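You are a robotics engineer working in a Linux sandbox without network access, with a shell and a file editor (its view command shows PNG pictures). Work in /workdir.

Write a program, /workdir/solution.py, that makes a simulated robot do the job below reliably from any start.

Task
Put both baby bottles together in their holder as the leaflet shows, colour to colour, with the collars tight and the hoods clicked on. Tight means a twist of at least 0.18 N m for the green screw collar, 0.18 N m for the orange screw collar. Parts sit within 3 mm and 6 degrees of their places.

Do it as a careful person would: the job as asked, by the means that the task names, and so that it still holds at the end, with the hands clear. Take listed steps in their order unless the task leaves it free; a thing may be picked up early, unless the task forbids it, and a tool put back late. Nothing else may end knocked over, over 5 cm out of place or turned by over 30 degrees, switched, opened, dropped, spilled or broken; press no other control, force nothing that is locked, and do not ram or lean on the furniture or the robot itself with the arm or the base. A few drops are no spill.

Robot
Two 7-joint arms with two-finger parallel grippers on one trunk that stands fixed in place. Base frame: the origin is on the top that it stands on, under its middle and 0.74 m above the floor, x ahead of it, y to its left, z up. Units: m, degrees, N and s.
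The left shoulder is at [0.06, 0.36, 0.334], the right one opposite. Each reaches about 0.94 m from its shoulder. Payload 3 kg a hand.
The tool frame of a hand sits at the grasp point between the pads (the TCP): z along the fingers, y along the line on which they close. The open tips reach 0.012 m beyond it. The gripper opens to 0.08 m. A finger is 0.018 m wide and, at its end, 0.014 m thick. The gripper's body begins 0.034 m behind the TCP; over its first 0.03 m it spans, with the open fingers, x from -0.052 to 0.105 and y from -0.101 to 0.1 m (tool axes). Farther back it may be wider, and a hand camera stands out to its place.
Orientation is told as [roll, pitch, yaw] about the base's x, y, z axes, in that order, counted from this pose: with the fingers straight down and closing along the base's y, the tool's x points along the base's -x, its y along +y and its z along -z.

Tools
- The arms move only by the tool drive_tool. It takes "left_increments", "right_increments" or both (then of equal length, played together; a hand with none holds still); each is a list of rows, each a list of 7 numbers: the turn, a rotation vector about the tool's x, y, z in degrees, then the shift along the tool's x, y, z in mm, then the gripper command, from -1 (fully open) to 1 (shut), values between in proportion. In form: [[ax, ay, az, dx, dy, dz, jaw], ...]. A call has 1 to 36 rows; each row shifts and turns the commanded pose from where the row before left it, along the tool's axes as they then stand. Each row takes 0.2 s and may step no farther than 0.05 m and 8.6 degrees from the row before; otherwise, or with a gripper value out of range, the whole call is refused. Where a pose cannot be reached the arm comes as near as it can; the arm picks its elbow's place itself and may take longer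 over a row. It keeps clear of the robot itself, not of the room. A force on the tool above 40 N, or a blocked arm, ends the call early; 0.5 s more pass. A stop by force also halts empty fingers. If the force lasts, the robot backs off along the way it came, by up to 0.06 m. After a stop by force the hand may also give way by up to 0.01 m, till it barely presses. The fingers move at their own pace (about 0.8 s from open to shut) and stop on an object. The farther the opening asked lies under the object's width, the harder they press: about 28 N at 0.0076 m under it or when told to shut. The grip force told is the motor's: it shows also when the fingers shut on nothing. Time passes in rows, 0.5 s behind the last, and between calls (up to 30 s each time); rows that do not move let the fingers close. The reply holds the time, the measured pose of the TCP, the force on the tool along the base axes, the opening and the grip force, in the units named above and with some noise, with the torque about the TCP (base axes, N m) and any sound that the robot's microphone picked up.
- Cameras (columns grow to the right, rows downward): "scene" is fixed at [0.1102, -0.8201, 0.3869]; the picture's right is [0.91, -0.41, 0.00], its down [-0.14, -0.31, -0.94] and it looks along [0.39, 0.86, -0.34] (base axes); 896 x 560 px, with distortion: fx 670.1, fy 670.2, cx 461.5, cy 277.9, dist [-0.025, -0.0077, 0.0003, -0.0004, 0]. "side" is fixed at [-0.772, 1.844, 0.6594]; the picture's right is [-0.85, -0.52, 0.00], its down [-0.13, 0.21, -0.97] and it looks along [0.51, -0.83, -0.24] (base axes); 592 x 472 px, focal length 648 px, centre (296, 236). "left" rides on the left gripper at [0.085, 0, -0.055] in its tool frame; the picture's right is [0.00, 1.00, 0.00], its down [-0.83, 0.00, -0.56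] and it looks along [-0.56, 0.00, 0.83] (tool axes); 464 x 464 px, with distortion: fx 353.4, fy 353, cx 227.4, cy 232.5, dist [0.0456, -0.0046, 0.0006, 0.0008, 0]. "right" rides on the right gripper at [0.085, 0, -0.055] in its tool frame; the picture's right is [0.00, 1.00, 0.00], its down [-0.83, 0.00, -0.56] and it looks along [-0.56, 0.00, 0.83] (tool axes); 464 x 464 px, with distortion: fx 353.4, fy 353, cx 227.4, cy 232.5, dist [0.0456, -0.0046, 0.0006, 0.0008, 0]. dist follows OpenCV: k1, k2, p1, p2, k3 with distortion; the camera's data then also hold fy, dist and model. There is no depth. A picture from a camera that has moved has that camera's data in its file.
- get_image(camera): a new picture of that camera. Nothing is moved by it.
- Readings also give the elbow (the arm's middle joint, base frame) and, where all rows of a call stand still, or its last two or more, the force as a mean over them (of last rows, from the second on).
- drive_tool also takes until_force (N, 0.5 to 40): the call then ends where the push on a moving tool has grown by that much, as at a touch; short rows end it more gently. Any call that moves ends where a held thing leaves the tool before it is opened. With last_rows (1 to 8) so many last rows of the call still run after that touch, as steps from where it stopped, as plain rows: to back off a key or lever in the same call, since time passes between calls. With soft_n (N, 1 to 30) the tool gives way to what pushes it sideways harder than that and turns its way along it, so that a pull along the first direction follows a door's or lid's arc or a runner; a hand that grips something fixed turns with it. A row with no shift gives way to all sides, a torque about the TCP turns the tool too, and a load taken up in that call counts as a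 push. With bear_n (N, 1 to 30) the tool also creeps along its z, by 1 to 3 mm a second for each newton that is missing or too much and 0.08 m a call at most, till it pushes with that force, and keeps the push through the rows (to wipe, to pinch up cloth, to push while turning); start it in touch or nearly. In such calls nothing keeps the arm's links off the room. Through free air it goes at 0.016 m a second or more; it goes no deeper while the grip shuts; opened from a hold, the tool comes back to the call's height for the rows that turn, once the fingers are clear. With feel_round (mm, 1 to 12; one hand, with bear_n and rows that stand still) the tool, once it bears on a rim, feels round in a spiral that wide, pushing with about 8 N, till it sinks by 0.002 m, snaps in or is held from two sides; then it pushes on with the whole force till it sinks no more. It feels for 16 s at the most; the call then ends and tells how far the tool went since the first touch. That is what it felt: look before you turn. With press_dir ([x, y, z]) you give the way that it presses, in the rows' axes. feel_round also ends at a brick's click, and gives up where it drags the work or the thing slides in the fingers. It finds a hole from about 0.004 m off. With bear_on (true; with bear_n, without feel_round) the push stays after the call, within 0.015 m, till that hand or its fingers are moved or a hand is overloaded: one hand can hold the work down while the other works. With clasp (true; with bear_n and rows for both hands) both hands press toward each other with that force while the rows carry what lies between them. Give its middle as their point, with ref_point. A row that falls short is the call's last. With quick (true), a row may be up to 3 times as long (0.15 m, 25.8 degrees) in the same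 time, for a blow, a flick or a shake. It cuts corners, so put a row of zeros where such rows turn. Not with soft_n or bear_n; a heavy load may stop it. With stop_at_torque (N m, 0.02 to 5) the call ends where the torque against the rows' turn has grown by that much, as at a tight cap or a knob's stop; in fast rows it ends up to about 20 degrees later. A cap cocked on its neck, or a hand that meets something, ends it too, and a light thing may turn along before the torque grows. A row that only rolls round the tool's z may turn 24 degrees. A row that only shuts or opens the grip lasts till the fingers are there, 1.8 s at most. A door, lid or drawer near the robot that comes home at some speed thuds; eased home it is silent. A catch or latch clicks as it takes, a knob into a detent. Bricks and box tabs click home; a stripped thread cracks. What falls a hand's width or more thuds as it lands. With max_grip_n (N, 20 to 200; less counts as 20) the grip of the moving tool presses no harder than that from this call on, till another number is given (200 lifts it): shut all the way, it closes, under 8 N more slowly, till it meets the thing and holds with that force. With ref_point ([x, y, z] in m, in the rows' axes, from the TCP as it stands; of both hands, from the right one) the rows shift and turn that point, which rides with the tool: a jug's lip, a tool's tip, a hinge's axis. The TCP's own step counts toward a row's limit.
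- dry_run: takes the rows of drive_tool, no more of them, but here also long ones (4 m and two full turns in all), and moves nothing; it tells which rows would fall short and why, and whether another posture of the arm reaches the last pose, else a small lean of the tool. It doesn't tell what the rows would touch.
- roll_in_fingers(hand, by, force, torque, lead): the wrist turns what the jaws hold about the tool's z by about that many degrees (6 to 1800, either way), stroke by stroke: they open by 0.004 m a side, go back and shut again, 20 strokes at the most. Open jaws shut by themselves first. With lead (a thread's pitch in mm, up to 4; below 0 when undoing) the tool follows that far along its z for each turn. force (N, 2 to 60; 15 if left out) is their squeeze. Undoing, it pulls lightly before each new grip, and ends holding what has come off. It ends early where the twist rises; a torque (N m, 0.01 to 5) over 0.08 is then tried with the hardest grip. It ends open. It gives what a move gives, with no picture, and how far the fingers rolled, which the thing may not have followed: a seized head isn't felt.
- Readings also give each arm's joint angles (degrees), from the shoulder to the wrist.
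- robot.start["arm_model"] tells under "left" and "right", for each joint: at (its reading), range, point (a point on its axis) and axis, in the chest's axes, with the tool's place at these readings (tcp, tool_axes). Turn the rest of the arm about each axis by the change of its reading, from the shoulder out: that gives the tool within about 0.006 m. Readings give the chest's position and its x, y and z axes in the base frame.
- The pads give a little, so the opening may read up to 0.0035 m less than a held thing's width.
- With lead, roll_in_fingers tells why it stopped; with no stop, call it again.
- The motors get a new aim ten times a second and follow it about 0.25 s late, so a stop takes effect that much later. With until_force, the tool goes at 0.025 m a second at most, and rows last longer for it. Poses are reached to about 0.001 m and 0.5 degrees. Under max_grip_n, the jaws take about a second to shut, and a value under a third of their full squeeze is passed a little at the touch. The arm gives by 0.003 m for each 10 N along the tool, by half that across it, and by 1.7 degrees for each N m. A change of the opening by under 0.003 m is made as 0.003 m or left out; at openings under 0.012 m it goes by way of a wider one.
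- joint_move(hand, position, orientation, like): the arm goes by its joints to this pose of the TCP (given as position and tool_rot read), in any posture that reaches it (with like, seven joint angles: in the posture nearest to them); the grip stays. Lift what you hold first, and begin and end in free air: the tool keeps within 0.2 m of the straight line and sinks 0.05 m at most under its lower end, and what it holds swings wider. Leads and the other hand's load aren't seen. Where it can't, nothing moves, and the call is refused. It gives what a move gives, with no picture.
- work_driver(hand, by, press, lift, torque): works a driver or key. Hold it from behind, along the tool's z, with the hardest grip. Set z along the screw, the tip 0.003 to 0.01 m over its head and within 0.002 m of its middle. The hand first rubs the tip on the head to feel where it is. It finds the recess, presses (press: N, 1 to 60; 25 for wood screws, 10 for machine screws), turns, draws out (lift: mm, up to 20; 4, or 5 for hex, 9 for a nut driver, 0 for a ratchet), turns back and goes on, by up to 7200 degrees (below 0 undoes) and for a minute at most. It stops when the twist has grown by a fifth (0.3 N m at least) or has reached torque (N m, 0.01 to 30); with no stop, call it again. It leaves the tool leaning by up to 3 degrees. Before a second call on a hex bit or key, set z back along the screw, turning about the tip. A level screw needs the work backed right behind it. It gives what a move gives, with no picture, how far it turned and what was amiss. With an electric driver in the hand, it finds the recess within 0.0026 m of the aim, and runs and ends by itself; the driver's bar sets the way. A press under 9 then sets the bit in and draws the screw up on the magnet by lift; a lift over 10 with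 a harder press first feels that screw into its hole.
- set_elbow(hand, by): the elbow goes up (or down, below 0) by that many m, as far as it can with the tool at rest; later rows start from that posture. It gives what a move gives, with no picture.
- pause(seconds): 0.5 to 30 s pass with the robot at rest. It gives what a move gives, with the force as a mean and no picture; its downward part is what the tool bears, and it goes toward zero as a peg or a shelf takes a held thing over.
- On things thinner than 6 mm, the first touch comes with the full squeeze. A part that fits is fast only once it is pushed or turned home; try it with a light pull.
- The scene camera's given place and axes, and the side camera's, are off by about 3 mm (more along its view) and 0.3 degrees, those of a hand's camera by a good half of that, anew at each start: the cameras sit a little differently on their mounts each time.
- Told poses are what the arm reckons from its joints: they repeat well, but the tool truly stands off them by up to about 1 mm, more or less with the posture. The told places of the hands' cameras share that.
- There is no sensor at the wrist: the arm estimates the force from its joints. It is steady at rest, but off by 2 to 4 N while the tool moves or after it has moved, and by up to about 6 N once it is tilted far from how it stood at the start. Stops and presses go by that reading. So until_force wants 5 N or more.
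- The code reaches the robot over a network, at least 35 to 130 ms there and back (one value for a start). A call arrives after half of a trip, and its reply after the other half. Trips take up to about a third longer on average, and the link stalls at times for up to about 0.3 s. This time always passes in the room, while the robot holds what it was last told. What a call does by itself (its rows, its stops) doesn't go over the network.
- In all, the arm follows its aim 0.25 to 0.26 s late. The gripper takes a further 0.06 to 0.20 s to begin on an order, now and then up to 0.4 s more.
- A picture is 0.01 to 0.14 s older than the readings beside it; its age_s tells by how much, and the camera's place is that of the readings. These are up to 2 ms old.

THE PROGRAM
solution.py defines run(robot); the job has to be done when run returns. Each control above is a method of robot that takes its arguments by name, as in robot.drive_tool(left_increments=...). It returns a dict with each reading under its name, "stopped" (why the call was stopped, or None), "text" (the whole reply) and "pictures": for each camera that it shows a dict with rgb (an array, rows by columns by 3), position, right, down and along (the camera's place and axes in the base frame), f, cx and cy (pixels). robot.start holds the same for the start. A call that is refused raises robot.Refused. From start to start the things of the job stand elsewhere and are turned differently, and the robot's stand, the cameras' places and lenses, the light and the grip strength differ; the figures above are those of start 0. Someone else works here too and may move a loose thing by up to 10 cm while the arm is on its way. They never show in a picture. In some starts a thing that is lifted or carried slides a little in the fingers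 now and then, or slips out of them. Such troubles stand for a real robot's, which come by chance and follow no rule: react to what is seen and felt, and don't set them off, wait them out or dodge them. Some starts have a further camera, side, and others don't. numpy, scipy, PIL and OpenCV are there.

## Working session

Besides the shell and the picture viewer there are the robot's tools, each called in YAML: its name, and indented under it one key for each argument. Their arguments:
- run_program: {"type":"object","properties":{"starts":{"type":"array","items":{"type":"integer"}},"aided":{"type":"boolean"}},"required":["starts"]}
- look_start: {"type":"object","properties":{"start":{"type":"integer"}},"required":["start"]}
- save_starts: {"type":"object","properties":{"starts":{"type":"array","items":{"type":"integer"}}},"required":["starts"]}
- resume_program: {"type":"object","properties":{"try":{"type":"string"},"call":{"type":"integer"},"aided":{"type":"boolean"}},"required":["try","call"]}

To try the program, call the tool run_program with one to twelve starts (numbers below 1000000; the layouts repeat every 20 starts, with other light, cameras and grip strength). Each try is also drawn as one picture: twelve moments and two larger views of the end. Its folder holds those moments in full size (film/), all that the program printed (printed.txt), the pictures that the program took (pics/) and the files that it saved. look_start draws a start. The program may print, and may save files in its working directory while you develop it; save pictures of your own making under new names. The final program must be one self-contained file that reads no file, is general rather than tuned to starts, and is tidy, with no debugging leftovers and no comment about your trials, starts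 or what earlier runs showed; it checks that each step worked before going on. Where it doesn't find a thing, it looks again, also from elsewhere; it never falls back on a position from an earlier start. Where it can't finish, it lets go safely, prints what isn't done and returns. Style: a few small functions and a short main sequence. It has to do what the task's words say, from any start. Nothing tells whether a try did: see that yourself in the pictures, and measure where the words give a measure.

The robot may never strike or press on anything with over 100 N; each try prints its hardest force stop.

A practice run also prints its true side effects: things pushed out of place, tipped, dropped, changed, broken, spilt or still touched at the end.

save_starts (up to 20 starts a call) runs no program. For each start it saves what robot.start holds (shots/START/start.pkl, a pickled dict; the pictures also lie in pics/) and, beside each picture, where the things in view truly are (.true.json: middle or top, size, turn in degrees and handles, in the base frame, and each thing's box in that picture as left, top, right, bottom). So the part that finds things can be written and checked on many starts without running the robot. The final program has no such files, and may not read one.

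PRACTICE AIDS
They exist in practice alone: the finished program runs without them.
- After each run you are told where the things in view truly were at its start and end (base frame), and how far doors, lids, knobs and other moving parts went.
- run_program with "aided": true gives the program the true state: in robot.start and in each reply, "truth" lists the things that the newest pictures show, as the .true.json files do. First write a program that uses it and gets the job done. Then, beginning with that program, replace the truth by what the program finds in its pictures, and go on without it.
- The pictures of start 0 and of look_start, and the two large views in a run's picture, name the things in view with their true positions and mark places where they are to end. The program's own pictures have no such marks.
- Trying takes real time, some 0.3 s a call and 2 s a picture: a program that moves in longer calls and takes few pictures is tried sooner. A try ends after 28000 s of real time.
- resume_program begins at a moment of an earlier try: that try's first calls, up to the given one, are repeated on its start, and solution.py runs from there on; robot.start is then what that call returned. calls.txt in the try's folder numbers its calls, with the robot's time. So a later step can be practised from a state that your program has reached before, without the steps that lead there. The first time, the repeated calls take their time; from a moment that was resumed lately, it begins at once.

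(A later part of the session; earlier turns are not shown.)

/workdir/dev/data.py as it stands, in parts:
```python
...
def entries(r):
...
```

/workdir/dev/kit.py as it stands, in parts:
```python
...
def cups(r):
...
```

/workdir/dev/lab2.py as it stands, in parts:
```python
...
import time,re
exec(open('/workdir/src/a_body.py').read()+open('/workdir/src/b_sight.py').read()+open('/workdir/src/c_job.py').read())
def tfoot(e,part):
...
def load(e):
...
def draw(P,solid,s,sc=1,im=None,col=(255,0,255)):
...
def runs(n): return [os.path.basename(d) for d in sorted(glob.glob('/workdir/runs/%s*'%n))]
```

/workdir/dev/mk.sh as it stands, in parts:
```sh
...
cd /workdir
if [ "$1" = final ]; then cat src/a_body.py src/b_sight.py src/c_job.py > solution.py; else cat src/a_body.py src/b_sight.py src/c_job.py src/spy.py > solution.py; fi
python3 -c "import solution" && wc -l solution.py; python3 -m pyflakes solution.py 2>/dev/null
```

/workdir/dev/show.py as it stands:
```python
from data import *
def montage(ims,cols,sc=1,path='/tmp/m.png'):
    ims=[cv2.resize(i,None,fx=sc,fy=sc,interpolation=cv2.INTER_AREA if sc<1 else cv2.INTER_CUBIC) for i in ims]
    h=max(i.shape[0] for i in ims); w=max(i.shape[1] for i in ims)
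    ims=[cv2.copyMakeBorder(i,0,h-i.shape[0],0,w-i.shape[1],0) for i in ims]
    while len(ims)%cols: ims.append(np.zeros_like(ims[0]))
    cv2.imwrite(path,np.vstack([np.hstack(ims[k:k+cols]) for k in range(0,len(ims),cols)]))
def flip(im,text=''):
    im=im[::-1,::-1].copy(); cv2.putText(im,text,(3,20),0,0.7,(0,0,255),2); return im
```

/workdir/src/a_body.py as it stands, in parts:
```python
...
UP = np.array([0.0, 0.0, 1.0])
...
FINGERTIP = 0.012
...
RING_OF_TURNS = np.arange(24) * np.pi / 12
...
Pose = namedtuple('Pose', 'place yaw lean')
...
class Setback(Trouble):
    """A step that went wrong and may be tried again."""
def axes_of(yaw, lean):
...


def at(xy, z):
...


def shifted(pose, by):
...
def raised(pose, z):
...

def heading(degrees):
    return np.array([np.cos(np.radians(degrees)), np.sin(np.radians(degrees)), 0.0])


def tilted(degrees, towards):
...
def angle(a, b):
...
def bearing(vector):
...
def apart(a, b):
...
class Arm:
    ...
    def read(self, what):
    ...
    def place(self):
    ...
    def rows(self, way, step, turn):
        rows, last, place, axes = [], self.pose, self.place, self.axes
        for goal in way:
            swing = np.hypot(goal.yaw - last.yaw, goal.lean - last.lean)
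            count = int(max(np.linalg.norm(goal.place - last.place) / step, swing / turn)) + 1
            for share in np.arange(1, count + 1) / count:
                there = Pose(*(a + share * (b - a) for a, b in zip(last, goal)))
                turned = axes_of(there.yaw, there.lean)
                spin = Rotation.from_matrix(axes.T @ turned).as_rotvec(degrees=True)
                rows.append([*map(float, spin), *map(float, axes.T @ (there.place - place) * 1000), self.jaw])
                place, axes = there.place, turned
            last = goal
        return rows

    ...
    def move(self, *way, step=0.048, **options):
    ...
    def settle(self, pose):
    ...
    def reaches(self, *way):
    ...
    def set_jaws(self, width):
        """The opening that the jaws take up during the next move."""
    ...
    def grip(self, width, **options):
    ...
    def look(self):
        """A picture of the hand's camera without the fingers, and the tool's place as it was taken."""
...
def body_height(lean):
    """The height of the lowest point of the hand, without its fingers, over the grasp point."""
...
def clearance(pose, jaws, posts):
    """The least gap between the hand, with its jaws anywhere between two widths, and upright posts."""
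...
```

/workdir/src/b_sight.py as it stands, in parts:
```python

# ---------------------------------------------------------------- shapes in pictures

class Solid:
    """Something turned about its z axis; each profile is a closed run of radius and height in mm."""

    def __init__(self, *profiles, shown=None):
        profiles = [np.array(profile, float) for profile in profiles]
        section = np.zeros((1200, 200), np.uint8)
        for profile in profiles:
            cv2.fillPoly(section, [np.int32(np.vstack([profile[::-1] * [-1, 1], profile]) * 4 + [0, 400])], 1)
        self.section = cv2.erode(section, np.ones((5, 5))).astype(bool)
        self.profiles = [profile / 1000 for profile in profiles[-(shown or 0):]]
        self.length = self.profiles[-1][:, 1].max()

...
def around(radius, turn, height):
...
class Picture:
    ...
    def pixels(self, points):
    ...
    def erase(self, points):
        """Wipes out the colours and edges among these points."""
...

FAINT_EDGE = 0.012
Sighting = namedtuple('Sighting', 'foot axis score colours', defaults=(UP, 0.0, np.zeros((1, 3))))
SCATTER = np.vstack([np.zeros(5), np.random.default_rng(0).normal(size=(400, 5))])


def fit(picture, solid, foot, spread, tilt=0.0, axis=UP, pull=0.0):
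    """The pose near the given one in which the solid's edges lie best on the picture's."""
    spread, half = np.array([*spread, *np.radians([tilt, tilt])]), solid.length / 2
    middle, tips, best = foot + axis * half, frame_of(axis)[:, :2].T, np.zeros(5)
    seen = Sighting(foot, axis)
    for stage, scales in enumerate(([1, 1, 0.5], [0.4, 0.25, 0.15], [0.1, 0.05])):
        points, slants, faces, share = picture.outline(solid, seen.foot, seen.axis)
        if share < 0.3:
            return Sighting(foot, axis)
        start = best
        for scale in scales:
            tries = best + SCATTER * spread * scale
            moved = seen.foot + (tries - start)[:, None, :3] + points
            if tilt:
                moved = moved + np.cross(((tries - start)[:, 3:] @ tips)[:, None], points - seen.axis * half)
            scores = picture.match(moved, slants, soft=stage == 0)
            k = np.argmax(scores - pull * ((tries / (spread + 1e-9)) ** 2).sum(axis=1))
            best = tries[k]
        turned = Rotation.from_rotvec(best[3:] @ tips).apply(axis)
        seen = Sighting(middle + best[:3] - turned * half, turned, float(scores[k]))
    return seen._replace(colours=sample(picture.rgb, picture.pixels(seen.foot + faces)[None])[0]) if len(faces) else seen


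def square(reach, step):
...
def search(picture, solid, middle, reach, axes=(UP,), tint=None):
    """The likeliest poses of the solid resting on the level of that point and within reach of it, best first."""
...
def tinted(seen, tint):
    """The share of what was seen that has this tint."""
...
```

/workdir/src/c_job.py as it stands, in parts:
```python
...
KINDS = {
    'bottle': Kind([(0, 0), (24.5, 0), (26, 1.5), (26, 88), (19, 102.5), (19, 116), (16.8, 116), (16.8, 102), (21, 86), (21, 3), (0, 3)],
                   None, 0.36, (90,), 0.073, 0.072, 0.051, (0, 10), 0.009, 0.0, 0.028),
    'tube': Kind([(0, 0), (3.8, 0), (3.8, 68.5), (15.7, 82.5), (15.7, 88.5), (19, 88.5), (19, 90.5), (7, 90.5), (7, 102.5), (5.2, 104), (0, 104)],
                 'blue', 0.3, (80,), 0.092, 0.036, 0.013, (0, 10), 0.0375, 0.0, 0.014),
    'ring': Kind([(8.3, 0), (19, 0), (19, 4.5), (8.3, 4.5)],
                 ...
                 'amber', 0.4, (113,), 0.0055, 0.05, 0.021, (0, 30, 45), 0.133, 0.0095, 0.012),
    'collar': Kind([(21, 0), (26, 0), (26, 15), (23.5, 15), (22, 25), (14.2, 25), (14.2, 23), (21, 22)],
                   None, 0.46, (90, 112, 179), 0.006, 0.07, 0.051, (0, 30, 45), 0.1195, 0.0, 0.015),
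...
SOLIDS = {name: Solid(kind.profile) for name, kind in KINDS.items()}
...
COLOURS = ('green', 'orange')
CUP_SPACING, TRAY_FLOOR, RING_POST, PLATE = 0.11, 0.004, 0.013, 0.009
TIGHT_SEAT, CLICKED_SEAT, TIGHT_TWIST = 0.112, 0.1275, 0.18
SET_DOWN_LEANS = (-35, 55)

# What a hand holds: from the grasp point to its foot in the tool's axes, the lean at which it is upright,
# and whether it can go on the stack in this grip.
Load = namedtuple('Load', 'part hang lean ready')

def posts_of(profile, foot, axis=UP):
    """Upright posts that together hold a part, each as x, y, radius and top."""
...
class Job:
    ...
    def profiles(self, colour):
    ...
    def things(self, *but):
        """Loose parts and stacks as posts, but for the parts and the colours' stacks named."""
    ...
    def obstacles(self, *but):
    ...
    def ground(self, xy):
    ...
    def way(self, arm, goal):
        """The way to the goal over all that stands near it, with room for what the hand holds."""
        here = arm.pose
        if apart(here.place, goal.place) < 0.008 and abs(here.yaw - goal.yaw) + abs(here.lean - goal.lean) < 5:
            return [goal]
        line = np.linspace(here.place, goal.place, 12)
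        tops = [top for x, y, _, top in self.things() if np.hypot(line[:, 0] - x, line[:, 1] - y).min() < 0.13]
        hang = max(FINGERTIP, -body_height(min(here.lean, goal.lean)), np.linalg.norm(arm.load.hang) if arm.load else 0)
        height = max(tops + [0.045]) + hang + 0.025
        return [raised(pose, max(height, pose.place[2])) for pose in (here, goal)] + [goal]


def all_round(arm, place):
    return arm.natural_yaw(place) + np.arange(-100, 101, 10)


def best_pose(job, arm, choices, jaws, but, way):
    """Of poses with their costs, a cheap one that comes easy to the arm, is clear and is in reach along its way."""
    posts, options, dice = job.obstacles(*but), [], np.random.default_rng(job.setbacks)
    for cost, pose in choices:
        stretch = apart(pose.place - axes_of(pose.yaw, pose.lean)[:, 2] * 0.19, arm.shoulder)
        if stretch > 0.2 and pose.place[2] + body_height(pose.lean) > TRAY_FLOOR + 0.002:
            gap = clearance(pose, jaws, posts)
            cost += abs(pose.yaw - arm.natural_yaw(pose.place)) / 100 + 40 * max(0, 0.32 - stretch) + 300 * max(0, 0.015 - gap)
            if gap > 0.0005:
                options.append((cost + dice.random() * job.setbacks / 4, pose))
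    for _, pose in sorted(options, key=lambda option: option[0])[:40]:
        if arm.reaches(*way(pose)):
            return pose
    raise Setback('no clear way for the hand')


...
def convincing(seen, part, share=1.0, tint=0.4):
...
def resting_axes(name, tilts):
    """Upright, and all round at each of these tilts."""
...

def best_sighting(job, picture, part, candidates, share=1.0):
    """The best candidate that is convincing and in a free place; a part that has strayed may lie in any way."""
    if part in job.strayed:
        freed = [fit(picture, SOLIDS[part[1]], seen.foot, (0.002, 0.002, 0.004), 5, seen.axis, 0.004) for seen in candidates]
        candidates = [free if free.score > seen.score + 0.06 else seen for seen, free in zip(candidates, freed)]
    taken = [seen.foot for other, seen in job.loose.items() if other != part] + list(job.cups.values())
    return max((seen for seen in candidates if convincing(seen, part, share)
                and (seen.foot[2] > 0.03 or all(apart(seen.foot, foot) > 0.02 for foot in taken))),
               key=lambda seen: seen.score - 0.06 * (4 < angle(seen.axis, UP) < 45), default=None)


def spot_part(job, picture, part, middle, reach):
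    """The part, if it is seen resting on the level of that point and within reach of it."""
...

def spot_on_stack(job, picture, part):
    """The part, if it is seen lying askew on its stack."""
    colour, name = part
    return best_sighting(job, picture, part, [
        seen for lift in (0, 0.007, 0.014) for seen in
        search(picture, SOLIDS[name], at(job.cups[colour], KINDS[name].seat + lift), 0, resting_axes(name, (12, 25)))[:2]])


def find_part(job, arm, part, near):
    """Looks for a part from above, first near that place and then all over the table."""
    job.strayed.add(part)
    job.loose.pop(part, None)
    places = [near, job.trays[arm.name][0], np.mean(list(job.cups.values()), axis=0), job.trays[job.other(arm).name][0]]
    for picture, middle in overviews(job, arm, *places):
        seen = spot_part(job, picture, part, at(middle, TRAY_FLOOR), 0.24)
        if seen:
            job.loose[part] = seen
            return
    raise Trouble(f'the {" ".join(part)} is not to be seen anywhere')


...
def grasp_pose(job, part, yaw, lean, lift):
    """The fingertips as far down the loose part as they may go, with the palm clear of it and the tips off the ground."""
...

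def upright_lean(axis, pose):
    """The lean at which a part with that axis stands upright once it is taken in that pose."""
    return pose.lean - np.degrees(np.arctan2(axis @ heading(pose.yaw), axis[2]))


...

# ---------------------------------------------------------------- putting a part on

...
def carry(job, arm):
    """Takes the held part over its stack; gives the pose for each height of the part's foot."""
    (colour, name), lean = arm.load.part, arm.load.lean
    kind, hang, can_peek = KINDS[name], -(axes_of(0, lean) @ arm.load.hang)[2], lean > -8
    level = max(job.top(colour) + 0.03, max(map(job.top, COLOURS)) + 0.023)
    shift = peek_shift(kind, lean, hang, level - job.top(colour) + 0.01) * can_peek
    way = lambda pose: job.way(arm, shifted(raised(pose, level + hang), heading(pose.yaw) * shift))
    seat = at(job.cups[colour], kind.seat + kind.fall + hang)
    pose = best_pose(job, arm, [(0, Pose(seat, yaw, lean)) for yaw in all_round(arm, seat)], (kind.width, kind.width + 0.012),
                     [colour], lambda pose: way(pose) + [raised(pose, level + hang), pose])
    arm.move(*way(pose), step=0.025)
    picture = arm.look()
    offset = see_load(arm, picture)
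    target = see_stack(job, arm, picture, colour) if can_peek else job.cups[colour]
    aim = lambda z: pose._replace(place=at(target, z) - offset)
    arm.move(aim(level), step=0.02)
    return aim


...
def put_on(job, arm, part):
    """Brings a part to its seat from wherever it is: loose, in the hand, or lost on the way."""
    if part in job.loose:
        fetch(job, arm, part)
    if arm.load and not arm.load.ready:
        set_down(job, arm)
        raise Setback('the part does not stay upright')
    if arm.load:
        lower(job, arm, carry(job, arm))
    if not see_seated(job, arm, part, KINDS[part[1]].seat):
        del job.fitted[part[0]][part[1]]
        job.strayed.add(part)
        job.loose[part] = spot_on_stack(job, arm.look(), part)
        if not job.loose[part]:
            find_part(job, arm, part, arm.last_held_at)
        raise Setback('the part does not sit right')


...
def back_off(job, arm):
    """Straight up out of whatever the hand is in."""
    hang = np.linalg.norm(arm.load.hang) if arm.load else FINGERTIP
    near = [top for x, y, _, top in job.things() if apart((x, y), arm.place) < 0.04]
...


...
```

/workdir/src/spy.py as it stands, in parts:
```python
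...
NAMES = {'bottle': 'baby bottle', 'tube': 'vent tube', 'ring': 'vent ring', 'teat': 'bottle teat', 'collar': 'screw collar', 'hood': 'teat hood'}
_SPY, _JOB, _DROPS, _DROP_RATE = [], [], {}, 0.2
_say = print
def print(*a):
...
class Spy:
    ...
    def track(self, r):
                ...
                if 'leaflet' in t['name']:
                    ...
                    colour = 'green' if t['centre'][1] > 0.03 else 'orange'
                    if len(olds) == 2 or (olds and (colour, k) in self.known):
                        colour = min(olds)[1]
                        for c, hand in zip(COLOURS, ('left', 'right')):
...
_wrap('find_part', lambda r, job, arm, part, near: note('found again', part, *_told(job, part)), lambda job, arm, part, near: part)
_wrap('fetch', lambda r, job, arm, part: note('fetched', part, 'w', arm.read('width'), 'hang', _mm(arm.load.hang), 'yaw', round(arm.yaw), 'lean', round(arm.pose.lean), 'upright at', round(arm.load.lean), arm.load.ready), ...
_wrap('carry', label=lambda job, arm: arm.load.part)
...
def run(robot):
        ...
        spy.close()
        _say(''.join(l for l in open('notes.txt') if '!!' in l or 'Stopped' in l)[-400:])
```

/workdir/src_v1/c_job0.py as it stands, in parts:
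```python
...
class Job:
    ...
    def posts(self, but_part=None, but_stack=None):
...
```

View /tmp/m.png

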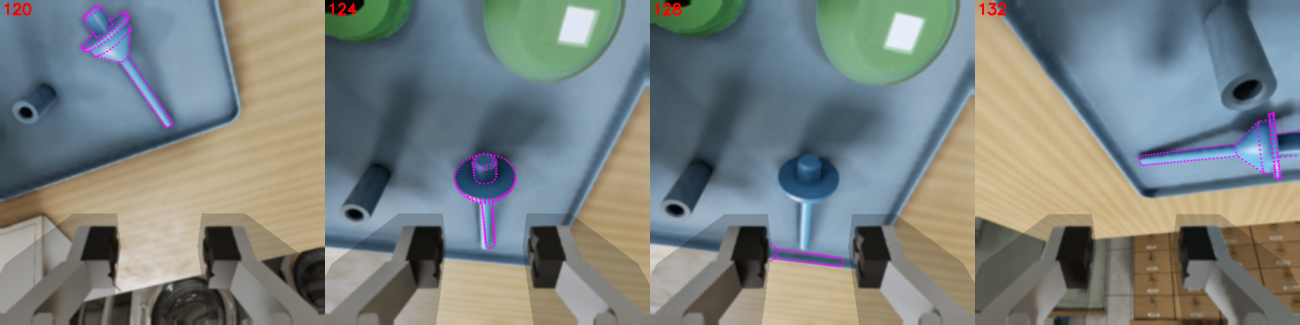

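```bash
cd /workdir && cp -r src src_v2 && python3 - <<'E'
s=open('src/b_sight.py').read()
s=s.replace("np.int32(np.vstack([profile[::-1] * [-1, 1], profile]) * 4 + [0, 400])","np.int32(profile * 4 + [0, 400])")
s=s.replace("""FAINT_EDGE = 0.012
Sighting = namedtuple('Sighting', 'foot axis score colours', defaults=(UP, 0.0, np.zeros((1, 3))))
SCATTER = np.vstack([np.zeros(5), np.random.default_rng(0).normal(size=(400, 5))])


""","")
s=s.replace("""# ---------------------------------------------------------------- shapes in pictures

""","""# ---------------------------------------------------------------- shapes in pictures

FAINT_EDGE = 0.012
SCATTER = np.vstack([np.zeros(5), np.random.default_rng(0).normal(size=(400, 5))])

# Where a thing is seen, how well its edges match, the share of them that is in view, and the colours of its faces.
Sighting = namedtuple('Sighting', 'foot axis score shown colours', defaults=(UP, 0.0, 0.0, np.zeros((1, 3))))


""")
s=s.replace("turned, float(scores[k]))","turned, float(scores[k]), share)")
open('src/b_sight.py','w').write(s)
E
cd dev; cat > sec1.py <<'E'
from lab2 import *
import collections
def old(profile):
    s=Solid(profile); p=np.array(profile,float); sec=np.zeros((1200,200),np.uint8)
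    cv2.fillPoly(sec,[np.int32(np.vstack([p[::-1]*[-1,1],p])*4+[0,400])],1); s.section=cv2.erode(sec,np.ones((5,5))).astype(bool); return s
O={n:old(KINDS[n].profile) for n in KINDS}
print({n:int((O[n].section!=SOLIDS[n].section).sum()) for n in KINDS})
R=collections.defaultdict(list)
for r in runs('025')+runs('026_start2[0-8]')+runs('029'):
    try: es=entries(r)
    except Exception as x: continue
    for e in es:
        if not e['label'] or e['label'][0] not in('fetch',) or e['label'][1][1] not in ('ring','collar'): continue
        part=e['label'][1]; t=e['truth'][part]
        if 2<t['tilt']<178: continue
        ax=UP if t['tilt']<2 else tilted(179.9,0); f=np.array(t['centre'])-ax*SOLIDS[part[1]].length/2; P=load(e)
        a,b=(fit(P,S[part[1]],f,(0.0015,0.0015,0),axis=ax) for S in (O,SOLIDS))
        R[part[1],t['tilt']>90].append((a.score,b.score,apart(a.foot,f)*1000,apart(b.foot,f)*1000,tinted(b,KINDS[part[1]].tint or part[0])))
for k in R: a=np.array(R[k]); print(k,len(a),np.percentile(a,[0,10,50,100],axis=0).T.round(2).tolist())
E
python3 sec1.py
```

```text
{'bottle': 0, 'tube': 0, 'ring': 525, 'teat': 0, 'collar': 7347, 'hood': 0}
('ring', False) 102 [[0.0, 0.56, 0.66, 0.8], [0.0, 0.53, 0.61, 0.72], [0.0, 0.27, 0.73, 1.83], [0.0, 0.25, 0.74, 1.88], [0.0, 0.97, 1.0, 1.0]]
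('collar', False) 82 [[0.45, 0.53, 0.63, 0.75], [0.44, 0.52, 0.63, 0.75], [0.2, 0.35, 0.83, 1.92], [0.21, 0.42, 0.82, 1.9], [0.89, 0.94, 0.98, 1.0]]
('collar', True) 21 [[0.31, 0.34, 0.45, 0.55], [0.28, 0.33, 0.43, 0.53], [0.16, 0.3, 0.82, 1.35], [0.16, 0.24, 0.76, 1.2], [0.81, 0.99, 1.0, 1.0]]
```

```bash
cd /workdir/dev; cat > t3.py <<'E'
from lab2 import *
ims=[]
for e in entries('029_start21'):
    if e['call'] in (276,310,327):
        part=('green','collar'); t=e['truth'][part]; ax=tilted(179.9,0); f=np.array(t['centre'])-ax*0.0125; P=load(e)
        s=fit(P,SOLIDS['collar'],f,(0.0015,0.0015,0),axis=ax)
        im=draw(P,SOLIDS['collar'],s,3); u=(P.pixels(np.array(t['centre']))*3).astype(int); ims.append(im[max(0,u[1]-230):u[1]+230,u[0]-230:u[0]+230])
montage(ims,3)
E
python3 t3.py
```

```text
(no output)
```

View /tmp/m.png

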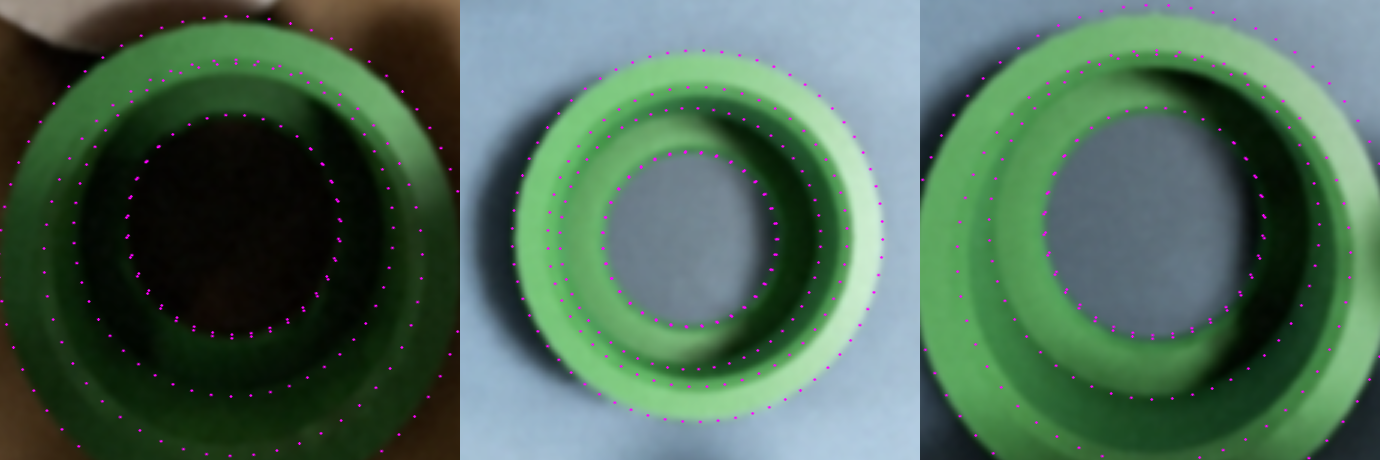

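```bash
cd /workdir/dev; cat > shape1.py <<'E'
from lab2 import *
D=[]
for r in runs('025')+runs('029'):
    for e in entries(r):
        if not e['label'] or e['label'][0]!='fetch' or e['label'][1][1]!='collar': continue
        part=e['label'][1]; t=e['truth'][part]
        if 2<t['tilt']<178: continue
        ax=UP if t['tilt']<2 else tilted(179.9,0); D.append((load(e),np.array(t['centre'])-ax*0.0125,ax))
inv=[d for d in D if d[2][2]<0][::2]; up=[d for d in D if d[2][2]>0][::4]
prof=lambda p:[(p[0],0),(p[1],0),(p[1],p[2]),(p[3],p[2]),(p[4],25),(p[5],25),(p[5],p[6]),(p[7],p[6])]
def sc(p):
    S=Solid(prof(p)); return np.array([np.mean([fit(P,S,f,(0.001,0.001,0),axis=ax).score for P,f,ax in G]) for G in (up,inv)])
p=np.array([20,25.5,15,23.5,22,14.2,23,20.]); best=sc(p); print(len(up),len(inv),best)
for step in (0.5,0.3):
  for k in range(8):
    for d in (step,-step):
        while True:
            q=p.copy(); q[k]+=d*(2 if k in(2,6) else 1); s=sc(q)
            if s.sum()>best.sum()+0.002: p,best=q,s
            else: break
  print(p.round(1),best.round(3))
E
time python3 shape1.py
```

```text
12 11 [0.59514903 0.53392635]
[19.5 25.5 15.  23.5 22.  14.2 23.  20. ] [0.588 0.552]
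[19.8 25.8 15.  23.5 21.7 13.9 23.  20.3] [0.64  0.564]
real	0m30.278s
user	0m30.475s
sys	0m0.783s
```

```bash
cd /workdir && python3 - <<'E'
def sub(s,old,new):
    assert s.count(old)==1,(s.count(old),old)
    return s.replace(old,new)
def block(s,start,end,new):
    a=s.index(start); b=s.index(end,a+1)
    return s[:a]+new+s[b:]
s=open('src/a_body.py').read()
s=sub(s,"""def heading(degrees):""","""def between(first, second, share):
    return Pose(*(a + share * (b - a) for a, b in zip(first, second)))


def heading(degrees):""")
s=sub(s,"there = Pose(*(a + share * (b - a) for a, b in zip(last, goal)))","there = between(last, goal, share)")
open('src/a_body.py','w').write(s)

s=open('src/c_job.py').read()
s=sub(s,"[(21, 0), (26, 0), (26, 15), (23.5, 15), (22, 25), (14.2, 25), (14.2, 23), (21, 22)]","[(20, 0), (25.8, 0), (25.8, 15), (23.5, 15), (21.7, 25), (14, 25), (14, 23), (20, 23)]")
s=sub(s,"SET_DOWN_LEANS = (-35, 55)\n","")
s=sub(s,"""# and whether it can go on the stack in this grip.
Load = namedtuple('Load', 'part hang lean ready')""","""# and how often it may still be tried on the stack in this grip.
Load = namedtuple('Load', 'part hang lean tries')""")
s=block(s,"        line = np.linspace(here.place, goal.place, 12)","        return [raised(pose, max(height","""        line, leans = np.linspace(here.place, goal.place, 12), (here.lean, goal.lean)
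        sweep = 0.13 + 0.003 * np.abs(leans).max()
        tops = [top for x, y, _, top in self.things() if np.hypot(line[:, 0] - x, line[:, 1] - y).min() < sweep]
        hang = max(FINGERTIP, -min(map(body_height, leans)), np.linalg.norm(arm.load.hang) if arm.load else 0)
        height = max(tops + [0.045]) + hang + 0.025
""")
s=sub(s,"np.arange(-100, 101, 10)","np.arange(-140, 141, 10)")
s=sub(s,"""        if arm.reaches(*way(pose)):
            return pose
""","""        stops = way(pose)
        passed = (between(a, b, share) for a, b in zip(stops, stops[1:]) for share in (0.2, 0.4, 0.6, 0.8, 1))
        if all(clearance(there, jaws, posts) > 0 for there in passed) and arm.reaches(*stops):
            return pose
""")
s=sub(s,"key=lambda option: option[0])[:40]:","key=lambda option: option[0])[:60]:")
s=block(s,"def best_sighting(","def spot_on_stack(",'''def refined(picture, solid, seen):
    """A fallen part's pose fitted more closely; it may also be propped up on something."""
    if 45 < angle(seen.axis, UP) < 170:
        seen = fit(picture, solid, seen.foot, (0.002, 0.002, 0), 4, seen.axis, 0.004)
    propped = fit(picture, solid, seen.foot, (0.002, 0.002, 0.004), 5, seen.axis, 0.004)
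    return propped if propped.score > seen.score + 0.06 and propped.foot[2] > solid.rest(propped.axis)[2] - 0.002 else seen


def best_sighting(job, picture, part, candidates, share=1.0):
    """The best candidate that is convincing and in a free place."""
    if part in job.strayed:
        candidates = [refined(picture, SOLIDS[part[1]], seen) for seen in candidates]
    taken = [seen.foot for other, seen in job.loose.items() if other != part] + list(job.cups.values())
    return max((seen for seen in candidates if convincing(seen, part, share)
                and (seen.foot[2] > 0.03 or all(apart(seen.foot, foot) > 0.02 for foot in taken))),
               key=lambda seen: seen.score + 0.4 * seen.shown - 0.06 * (4 < angle(seen.axis, UP) < 45), default=None)


def search_fallen(job, picture, part, middle, reach):
    """Poses of a part that may lie in any way on the level of that point, among the things whose places are known."""
    colour, name = part
    for x, y, radius, top in job.things(part):
        picture.erase(np.vstack([at((x, y), 0) + around(radius + 0.001, RING_OF_TURNS, z) for z in (0.005, top)]))
    axes = resting_axes(name, (15, *KINDS[name].lies))
    return search(picture, SOLIDS[name], middle, reach, axes, KINDS[name].tint or colour)


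''')
s=sub(s,"seen = spot_part(job, picture, part, at(middle, TRAY_FLOOR), 0.24)","seen = best_sighting(job, picture, part, search_fallen(job, picture, part, at(middle, TRAY_FLOOR), 0.24))")
s=block(s,"def upright_lean(","# ---------------------------------------------------------------- putting a part on",'''def load_of(part, seen, pose):
    """What the hand holds once it has shut on the part in that pose."""
    lean = (pose.lean - np.degrees(np.arctan2(seen.axis @ heading(pose.yaw), seen.axis[2])) + 180) % 360 - 180
    ready = angle(seen.axis, UP) < 8 or part[1] == 'tube' and abs(lean) < 83
    return Load(part, (seen.foot - pose.place) @ axes_of(pose.yaw, pose.lean) * [1, 0, 1], lean, 3 * ready)


def standing(load):
    """The cost, the hand's lean and its height for setting the part down so that it is likeliest to stand."""
    solid, options = SOLIDS[load.part[1]], []
    steady = np.degrees(np.arctan2(solid.profiles[0][1, 0], solid.length / 2)) - 12
    for lean in range(-80, 86, 5):
        tilt = abs(lean - load.lean)
        rest = TRAY_FLOOR + solid.rest(tilted(tilt, 0))[2] - (axes_of(0, lean) @ load.hang)[2]
        fall = max(0, TRAY_FLOOR + 0.004 - body_height(lean) - rest)
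        cost = tilt / 40 + 8 * (tilt > steady) + abs(lean - 10) / 100 + fall * (60 if load.part[1] == 'collar' else 1000)
        options.append((cost, lean, rest + fall))
    return min(options)


def grasp_choices(job, arm, part):
    """Poses with their costs; a fallen part is taken across its axis, so that the hand can turn it up."""
    seen, leans = job.loose[part], KINDS[part[1]].leans
    yaws, tilt = all_round(arm, seen.foot), angle(seen.axis, UP)
    if tilt < 8:
        return [(lean / 50 + 3 * (lean not in leans), grasp_pose(job, part, yaw, lean, 0))
                for yaw in yaws for lean in ((0, 10, 30, 45) if part in job.strayed else leans)]
    if tilt < 172:
        yaws = [yaw for yaw in bearing(seen.axis) + np.arange(-360, 361, 180) if abs(yaw - np.mean(yaws)) < 180]
    choices = []
    for yaw, lean, lift in product(yaws, (-25, -15, 0, 10, 20, 30, 45, 55), (0, 0.004, 0.008)):
        pose = grasp_pose(job, part, yaw, lean, lift)
        load, off_axis = load_of(part, seen, pose), np.linalg.norm(np.cross(pose.place - seen.foot, seen.axis))
        if off_axis < 0.012:
            choices.append(((abs(load.lean - 20) / 40 if load.tries else standing(load)[0]) + 300 * max(lift, off_axis), pose))
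    return choices


def follow(job, arm, part, wide):
    """Looks at the part again and notes its place; asks for a new try if that is not as the grasp was planned."""
    picture, was, solid = arm.look(), job.loose[part], SOLIDS[part[1]]
    middle, fallen = was.foot - solid.rest(was.axis), part in job.strayed
    candidates = search(picture, solid, middle, 0, [was.axis])
    if wide and not fallen:
        candidates += search(picture, solid, middle, 0.11)
    elif wide and middle[2] < 0.1:
        middle = at(middle, job.ground(middle))
        candidates = search(picture, solid, middle, 0, [was.axis]) + search_fallen(job, picture, part, middle, 0.06)
    seen = best_sighting(job, picture, part, candidates, 1 if wide else 0.75)
    if seen:
        job.loose[part] = seen
    elif wide:
        find_part(job, arm, part, was.foot)
    if not seen or apart(seen.foot, was.foot) > (0.007 if wide or fallen else 0.002) or angle(seen.axis, was.axis) > 7:
        raise Setback('the part was not where it had been')
    return picture


def fetch(job, arm, part):
    """Comes down on the part by steps, looking at each, and grips it."""
    (colour, name), kind = part, KINDS[part[1]]
    top = max(post[3] for post in posts_of(kind.profile, *job.loose[part][:2]))
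    hover = lambda pose: raised(pose, max(top + 0.045, pose.place[2] + 0.04, 0.09))
    but = [part, colour] if top > 0.125 else [part]
    pose = best_pose(job, arm, grasp_choices(job, arm, part), (kind.width, kind.opening), but,
                     lambda pose: job.way(arm, hover(pose)) + [pose])
    lift = pose.place[2] - grasp_pose(job, part, pose.yaw, pose.lean, 0).place[2]
    arm.set_jaws(kind.opening)
    arm.move(*job.way(arm, hover(pose)))
    for wide in (True, False):
        follow(job, arm, part, wide)
        goal = grasp_pose(job, part, pose.yaw, pose.lean, lift)
        if not arm.move(raised(goal, max(goal.place[2], (top + 0.022) * wide)), step=0.01, until_force=10):
            raise Setback('the fingers met something')
    tool = follow(job, arm, part, False).tool
    width = arm.grip(kind.width - 0.0025 if name == 'hood' else 0, max_grip_n=20 if name == 'teat' else 200)
    if abs(width - kind.width) > (0.008 if name == 'teat' else 0.004) or arm.read('grip_force') < 5:
        raise Setback('the grip missed')
    arm.load = load_of(part, job.loose.pop(part), pose._replace(place=tool))
    arm.move(shifted(arm.pose, UP * 0.05), step=0.015)


def set_down(job, arm):
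    """Stands the held part on a free spot of its tray, as nearly upright as the hand can turn it."""
    part, hang = arm.load[:2]
    kind, (_, lean, height), posts = KINDS[part[1]], standing(arm.load), job.obstacles()
    spots = at(job.trays[arm.name][0], height) + square(0.1, 0.025)
    rooms = [(np.hypot(*(posts[:, :2] - spot[:2]).T) - posts[:, 2]).min() for spot in spots]
    choices = [(-40 * rooms[k], Pose(spots[k], yaw, lean)) for k in np.argsort(rooms)[-12:] if rooms[k] > 0.03
               for yaw in all_round(arm, spots[k])[::2]]
    way = lambda pose: job.way(arm, shifted(pose, UP * 0.02))
    pose = best_pose(job, arm, choices, (kind.width, kind.opening), [], lambda pose: way(pose) + [pose])
    arm.move(*way(pose), step=0.025)
    arm.settle(shifted(pose, UP * 0.02))
    arm.move(shifted(pose, -UP * 0.002), step=0.005, until_force=8)
    arm.load, job.loose[part] = None, Sighting(at(arm.place + arm.axes @ hang, TRAY_FLOOR))
    job.strayed.add(part)
    arm.grip(kind.opening, max_grip_n=200)
    arm.move(shifted(arm.pose, UP * 0.06), step=0.012)


''')
s=sub(s,"arm.load.hang)[2], lean > -8","arm.load.hang)[2], -8 < lean < 53")
s=sub(s,"""    if arm.load and not arm.load.ready:
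        set_down(job, arm)
        raise Setback('the part does not stay upright')
    if arm.load:
""","""    if arm.load and not arm.load.tries:
        set_down(job, arm)
        raise Setback('the part does not stay upright')
    if arm.load:
        arm.load = arm.load._replace(tries=arm.load.tries - 1)
""")
s=sub(s,'''    """Straight up out of whatever the hand is in."""
''','''    """Straight up out of whatever the hand is in, with nothing but its load."""
    if not arm.load:
        arm.grip(arm.read('width') + 0.012 * (arm.read('grip_force') > 3), max_grip_n=200)
''')
open('src/c_job.py','w').write(s)
s=open('src/spy.py').read()
s=s.replace("arm.load.ready","arm.load.tries").replace("_DROP_RATE = [], [], {}, 0.2","_DROP_RATE = [], [], {}, 0.25")
s=s.replace("""                    if len(olds) == 2 or (olds and (colour, k) in self.known):
""","""                    if len(olds) == 2 and any(np.linalg.norm(np.subtract(self.known[c, k]['centre'], t['centre'])) < 0.004 for c in COLOURS):
                        colour = min(olds)[1]
                    elif len(olds) == 2 and self.label and self.label[1] and self.label[1][1] == k:
                        colour = self.label[1][0]
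                    elif len(olds) == 2 or (olds and (colour, k) in self.known):
""")
s=s.replace("""        _say(''.join(l for l in open('notes.txt') if '!!' in l or 'Stopped' in l)[-400:])""","""        _say(''.join(l for l in open('notes.txt') if 'Stopped' in l)[:100])""")
open('src/spy.py','w').write(s)
E
dev/mk.sh; cat > dev/drops.sh <<'E'
#!/bin/bash
# compact story of every setback
for d in /workdir/runs/$1_start*; do s=${d##*start}; python3 - $d/notes.txt $s ${2:-400} <<'P'
import sys,re
out=[];end=[]
short={'the part was not where it had been':'moved','the part slipped out':'slip','the part does not sit right':None,'the part does not stay upright':None,'the grip missed':'MISS','no clear way for the hand':'NOWAY','the arm fell short':'SHORT','the fingers met something':'MET'}
last=None
for l in open(sys.argv[1]):
    l=l.strip().replace("'","")
    n=l.split()[0] if l else ''
    if m:=re.search(r'FORCED DROP \((\w)\w+, (\w+)',l): out.append('\n  %s DROP %s-%s:'%(n,m[1],m[2])); last=m[2]
    elif m:=re.search(r'found again .* tilt (\d+) to .*score ([\d.]+)(?: err \[(.*?)\] true tilt (\d+))?',l):
        e=sum(float(x)**2 for x in m[3].split())**.5 if m[3] else 0
        out.append('found(%s/%s %s%s)'%(m[1],m[4],m[2],' ERR%d'%e if e>10 else ''))
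    elif m:=re.search(r'!! (\w+) in (\w+) (?:\(\w+, \((\w)\w+, (\w+)\)\)|\S+) (.*)',l):
        w=short.get(m[5],'%s:%s'%(m[2],m[5][:60]))
        if m[4]!=last: out.append('\n  %s %s-%s:'%(n,m[3],m[4])); last=m[4]
        if w: out.append(w if w in('moved','slip') else w+'@'+n)
    elif m:=re.search(r'on stack \(.*?\) (.*)',l):
        if m[1]!='None': out.append('askew@'+n)
    elif (m:=re.search(r'fetched \(\w+, (\w+)\).* lean (\S+) upright at (\S+)',l)) and m[1]==last: out.append('got(%s>%s)'%(m[2],m[3]))
    elif m:=re.search(r'set down .* lean (\S+)',l): out.append('down(%s)'%m[1])
    elif (m:=re.search(r't\d+ seated \(\w+, (\w+)',l)) and m[1]==last: out.append('OK'); last=None
    elif l.startswith('END'): end+=[(l.split()[1],)+p for p in eval(re.sub(r'\((\w+),',r'("\1",',l[l.index('['):])) if p[1]>4 or abs(p[2])>1 or p[3]>1]
    elif 'Error' in l or 'Stopped' in l: out.append('\n  '+l[:80])
print('S'+sys.argv[2],'\n'.join(x[:int(sys.argv[3])] for x in ' '.join(out).split('\n')),'\n  END',end[:2] or 'ok')
P
done
E
chmod +x dev/drops.sh; dev/drops.sh 029 200
```

```text
1364 solution.py
S21 
  157 DROP o-ring: slip found(15/0 0.62 ERR142) got(30>14) down(13) got(0>0) OK 
  260 DROP g-collar: slip found(179/180 0.63) got(45>-134) down(-16) moved got(-25>155) down(55) moved moved found(179/180 0.72) moved got(45>224) down(55) moved found(179/180 0.73) moved got(45>225) 
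  Stopped: the part was not where it had been. Not done: put on green collar; put  
  END [('green', 'collar', 361, -107.5, 180), ('green', 'hood', 493, -122.8, 0)]
S22 
  69 DROP o-bottle: slip found(94/90 0.41) moved fetch:stopped in row 1 (right hand): the held thing left the tool;@98 fetch:stopped in row 1 (right hand): the force on the tool passed @107 MISS@117 m
  Stopped: the grip missed. Not done: put on orange bottle; put on green tube; put 
  END [('green', 'tube', 292, -33.0, 0), ('green', 'ring', 228, -114.8, 0)]
S23 
  90 DROP g-tube: slip found(80/81 0.41) got(10>90) down(55) moved moved moved moved got(0>80) down(55) moved got(-15>62) see_stack:the bottle was not where it had been@168 see_stack:the bottle was no
  Stopped: the bottle was not where it had been. Not done: put on green tube; put  
  END [('green', 'tube', 378, -73.0, 80), ('green', 'ring', 237, -114.8, 0)]
```

run_program:
  starts: [22,21,23]
  aided: true

```text
start 22: the program ran to its end; ended at 515 s after 339 calls; force stops 0; side effects: baby collar green is still touched; baby teat green is still touched; picture: runs/030_start22/film.png
truly, at the start (base frame, m): twin bottle holder middle [0.231, 0.037, 0.019], turned -54.0 degrees; green baby bottle middle [0.36, 0.409, 0.062], turned -89.0 degrees; blue vent tube middle [0.362, 0.324, 0.056], turned -89.0 degrees; white vent ring middle [0.363, 0.239, 0.015], turned -89.0 degrees; baby bottle teat middle [0.248, 0.237, 0.023], turned -89.0 degrees; orange baby bottle middle [0.374, -0.405, 0.062], turned -90.0 degrees; blue vent tube middle [0.374, -0.32, 0.056], turned -90.0 degrees; white vent ring middle [0.375, -0.235, 0.015], turned -90.0 degrees; baby bottle teat middle [0.26, -0.234, 0.023], turned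 -90.0 degrees; green screw collar middle [0.247, 0.322, 0.017], turned -89.0 degrees; green teat hood middle [0.245, 0.407, 0.029], turned -89.0 degrees; orange screw collar middle [0.259, -0.319, 0.017], turned -90.0 degrees; orange teat hood middle [0.259, -0.404, 0.029], turned -90.0 degrees; teal t-shirt middle [0.563, -0.411, 0.032], its own corners (two of the hem, then the upper outer ends) [[0.484, -0.415, 0.001], [0.556, -0.407, 0.001], [0.612, -0.509, 0.001], [0.508, -0.334, 0.001]], the middle of its top edge [0.647, -0.433, 0.005], 21% lying open; baby bottle leaflet middle [0.577, -0.005, 0.133], turned -90.0 degrees; first bottle tray middle [0.302, 0.323, 0.022], turned -89.0 degrees
truly, at the end (base frame, m): twin bottle holder middle [0.23, 0.037, 0.019], turned -55.0 degrees; green baby bottle middle [0.198, 0.081, 0.067], turned 178.0 degrees; blue vent tube middle [0.198, 0.079, 0.089], turned -146.0 degrees; white vent ring middle [0.198, 0.078, 0.129], turned -109.0 degrees; baby bottle teat middle [0.198, 0.077, 0.149], turned -109.0 degrees; orange baby bottle middle [0.262, -0.01, 0.067], turned -3.0 degrees; blue vent tube middle [0.262, -0.01, 0.089], turned -38.0 degrees; white vent ring middle [0.261, -0.01, 0.13], turned -55.0 degrees; baby bottle teat middle [0.262, -0.01, 0.151], turned -73.0 degrees; green screw collar middle [0.28, 0.295, 0.077], turned 4.0 degrees; green teat hood middle [0.245, 0.407, 0.029], turned -89.0 degrees; orange screw collar middle [0.26, -0.32, 0.017], turned -90.0 degrees; orange teat hood middle [0.259, -0.405, 0.029], turned -90.0 degrees; first bottle tray middle [0.302, 0.323, 0.022], turned -89.0 degrees; second bottle tray middle [0.315, -0.32, 0.022], turned -90.0 degrees; teal t-shirt middle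 [0.563, -0.411, 0.032], its own corners (two of the hem, then the upper outer ends) [[0.484, -0.415, 0.001], [0.556, -0.407, 0.001], [0.612, -0.509, 0.001], [0.508, -0.334, 0.001]], the middle of its top edge [0.647, -0.433, 0.005], 21% lying open
Stopped: stopped in row 2 (left hand): the arm was blocked (forearm on something outside); the comma

start 21: the program ran to its end; ended at 671 s after 393 calls; force stops 0; side effects: none; picture: runs/030_start21/film.png
truly, at the start (base frame, m): twin bottle holder middle [0.31, 0.009, 0.019], turned 95.0 degrees; green baby bottle middle [0.414, 0.449, 0.062], turned -89.0 degrees; blue vent tube middle [0.416, 0.364, 0.056], turned -89.0 degrees; white vent ring middle [0.418, 0.279, 0.015], turned -89.0 degrees; baby bottle teat middle [0.303, 0.276, 0.023], turned -89.0 degrees; orange baby bottle middle [0.425, -0.421, 0.062], turned -89.0 degrees; blue vent tube middle [0.424, -0.336, 0.056], turned -89.0 degrees; white vent ring middle [0.422, -0.251, 0.015], turned -89.0 degrees; baby bottle teat middle [0.307, -0.253, 0.023], turned -89.0 degrees; green screw collar middle [0.301, 0.361, 0.017], turned -89.0 degrees; green teat hood middle [0.299, 0.446, 0.029], turned -89.0 degrees; orange screw collar middle [0.309, -0.338, 0.017], turned -89.0 degrees; orange teat hood middle [0.31, -0.423, 0.029], turned -89.0 degrees; baby bottle leaflet middle [0.625, 0.0, 0.133], turned -90.0 degrees; teal t-shirt middle [0.613, -0.411, 0.032], its own corners (two of the hem, then the upper outer ends) [[0.534, -0.415, 0.001], [0.606, -0.407, 0.001], [0.662, -0.509, 0.001], [0.558, -0.334, 0.001]], the middle of its top edge [0.697, -0.433, 0.005], 21% lying open; second bottle tray middle [0.364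, -0.337, 0.022], turned -89.0 degrees
truly, at the end (base frame, m): twin bottle holder middle [0.309, 0.01, 0.019], turned 94.0 degrees; green baby bottle middle [0.312, -0.045, 0.067], turned 179.0 degrees; blue vent tube middle [0.313, -0.046, 0.089], turned 58.0 degrees; white vent ring middle [0.313, -0.046, 0.13], turned -104.0 degrees; baby bottle teat middle [0.353, 0.099, 0.025], turned -138.0 degrees; orange baby bottle middle [0.305, 0.064, 0.067], turned -149.0 degrees; blue vent tube middle [0.306, 0.065, 0.089], turned -36.0 degrees; white vent ring middle [0.307, 0.065, 0.13], turned -75.0 degrees; baby bottle teat middle [0.307, -0.253, 0.023], turned -89.0 degrees; green screw collar middle [0.301, 0.361, 0.017], turned -89.0 degrees; green teat hood middle [0.299, 0.446, 0.029], turned -89.0 degrees; orange screw collar middle [0.309, -0.338, 0.017], turned -89.0 degrees; orange teat hood middle [0.31, -0.423, 0.029], turned -89.0 degrees; first bottle tray middle [0.356, 0.363, 0.022], turned -89.0 degrees; second bottle tray middle [0.364, -0.337, 0.022], turned -89.0 degrees; teal t-shirt middle [0.613, -0.411, 0.032], its own corners (two of the hem, then the upper outer ends) [[0.534, -0.415, 0.001], [0.606, -0.407, 0.001], [0.662, -0.509, 0.001], [0.558, -0.334, 0.001]], the middle of its top edge [0.697, -0.433, 0.005], 21% lying open
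Stopped: no clear way for the hand. Not done: put on green teat; put on orange teat; put on green co

start 23: the program ran to its end; ended at 810 s after 530 calls; force stops 1, the hardest at 40 N; side effects: none; picture: runs/030_start23/film.png
truly, at the start (base frame, m): twin bottle holder middle [0.364, -0.034, 0.019], turned -60.0 degrees; green baby bottle middle [0.412, 0.41, 0.062], turned -91.0 degrees; blue vent tube middle [0.41, 0.325, 0.056], turned -91.0 degrees; white vent ring middle [0.408, 0.24, 0.015], turned -91.0 degrees; baby bottle teat middle [0.293, 0.243, 0.023], turned -91.0 degrees; orange baby bottle middle [0.414, -0.425, 0.062], turned -89.0 degrees; blue vent tube middle [0.412, -0.341, 0.056], turned -89.0 degrees; white vent ring middle [0.409, -0.256, 0.015], turned -89.0 degrees; baby bottle teat middle [0.294, -0.258, 0.023], turned -89.0 degrees; green screw collar middle [0.295, 0.328, 0.017], turned -91.0 degrees; green teat hood middle [0.297, 0.413, 0.029], turned -91.0 degrees; orange screw collar middle [0.297, -0.343, 0.017], turned -89.0 degrees; orange teat hood middle [0.299, -0.428, 0.029], turned -89.0 degrees; baby bottle leaflet middle [0.624, 0.02, 0.133], turned -90.0 degrees; second bottle tray middle [0.352, -0.342, 0.022], turned -89.0 degrees; teal t-shirt middle [0.613, -0.411, 0.032], its own corners (two of the hem, then the upper outer ends) [[0.534, -0.415, 0.001], [0.606, -0.407, 0.001], [0.662, -0.509, 0.001], [0.558, -0.334, 0.001]], the middle of its top edge [0.697, -0.433, 0.005], 21% lying open
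truly, at the end (base frame, m): twin bottle holder middle [0.362, -0.033, 0.019], turned -61.0 degrees; green baby bottle middle [0.335, 0.016, 0.067], turned 179.0 degrees; blue vent tube middle [0.334, 0.016, 0.089], turned -138.0 degrees; white vent ring middle [0.334, 0.016, 0.13], turned -155.0 degrees; baby bottle teat middle [0.334, 0.016, 0.151], turned -86.0 degrees; orange baby bottle middle [0.39, -0.082, 0.067], turned 3.0 degrees; blue vent tube middle [0.39, -0.081, 0.089], turned -53.0 degrees; white vent ring middle [0.389, -0.081, 0.13], turned -100.0 degrees; baby bottle teat middle [0.389, -0.082, 0.151], turned -144.0 degrees; green screw collar middle [0.335, 0.016, 0.125], turned 63.0 degrees; green teat hood middle [0.335, 0.016, 0.152], turned 163.0 degrees; orange screw collar middle [0.39, -0.082, 0.125], turned 29.0 degrees; orange teat hood middle [0.39, -0.082, 0.152], turned -24.0 degrees; second bottle tray middle [0.352, -0.342, 0.022], turned -89.0 degrees; first bottle tray middle [0.35, 0.326, 0.022], turned -91.0 degrees; teal t-shirt middle [0.613, -0.411, 0.032], its own corners (two of the hem, then the upper outer ends) [[0.534, -0.415, 0.001], [0.606, -0.407, 0.001], [0.662, -0.509, 0.001], [0.558, -0.334, 0.001]], the middle of its top edge [0.697, -0.433, 0.005], 21% lying open
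```

```bash
cd /workdir; dev/drops.sh 030 330
```

```text
S21 
  69 DROP o-bottle: slip found(82/90 0.45) got(-15>75) down(75) got(0>0) OK 
  134 DROP g-tube: slip found(82/80 0.46) moved got(30>111) down(85) moved moved moved moved moved moved moved moved got(0>80) OK 
  340 g-teat: moved moved got(30>30) 
  358 DROP g-teat: slip found(114/25 0.50 ERR341) NOWAY@371 NOWAY@373 NOWAY@375 NOWAY@377 NOWAY@379 NOWAY@381 NOWAY@383 NOWAY@385 NOWAY@387 NOWAY@389 
  Stopped: no clear way for the hand. Not done: put on green teat; put on orange t 
  END [('green', 'teat', 149, -126.0, 25), ('green', 'collar', 406, -107.5, 0)]
S22 
  67 DROP o-bottle: slip found(0/0 0.44) got(0>0) OK 
  182 DROP o-ring: slip found(12/0 0.80) moved got(10>9) OK 
  277 DROP g-collar: slip found(179/180 0.63) got(-14>165) set_down:stopped in row 4 (left hand): the arm was blocked (forearm o@302 set_down:stopped in row 2 (left hand): the arm was blocked (forearm o@305 set_down:stopped in row 13 (left hand): the arm was blocked (forearm @308 set_down:stopped in row 2 (left hand): the arm wa
  338 None-None: set_down:stopped in row 2 (left hand): the arm was blocked (forearm o@338 
  Stopped: stopped in row 2 (left hand): the arm was blocked (forearm on something 
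  END [('green', 'teat', 5, -2.0, 4), ('green', 'collar', 228, -47.5, 106)]
S23 
  46 DROP g-bottle: slip found(0/0 0.50) got(0>0) OK 
  166 DROP g-ring: slip found(0/0 0.84) got(10>10) OK 
  470 o-hood: slip found(0/0 0.72) got(30>30) OK 
  END ok
```

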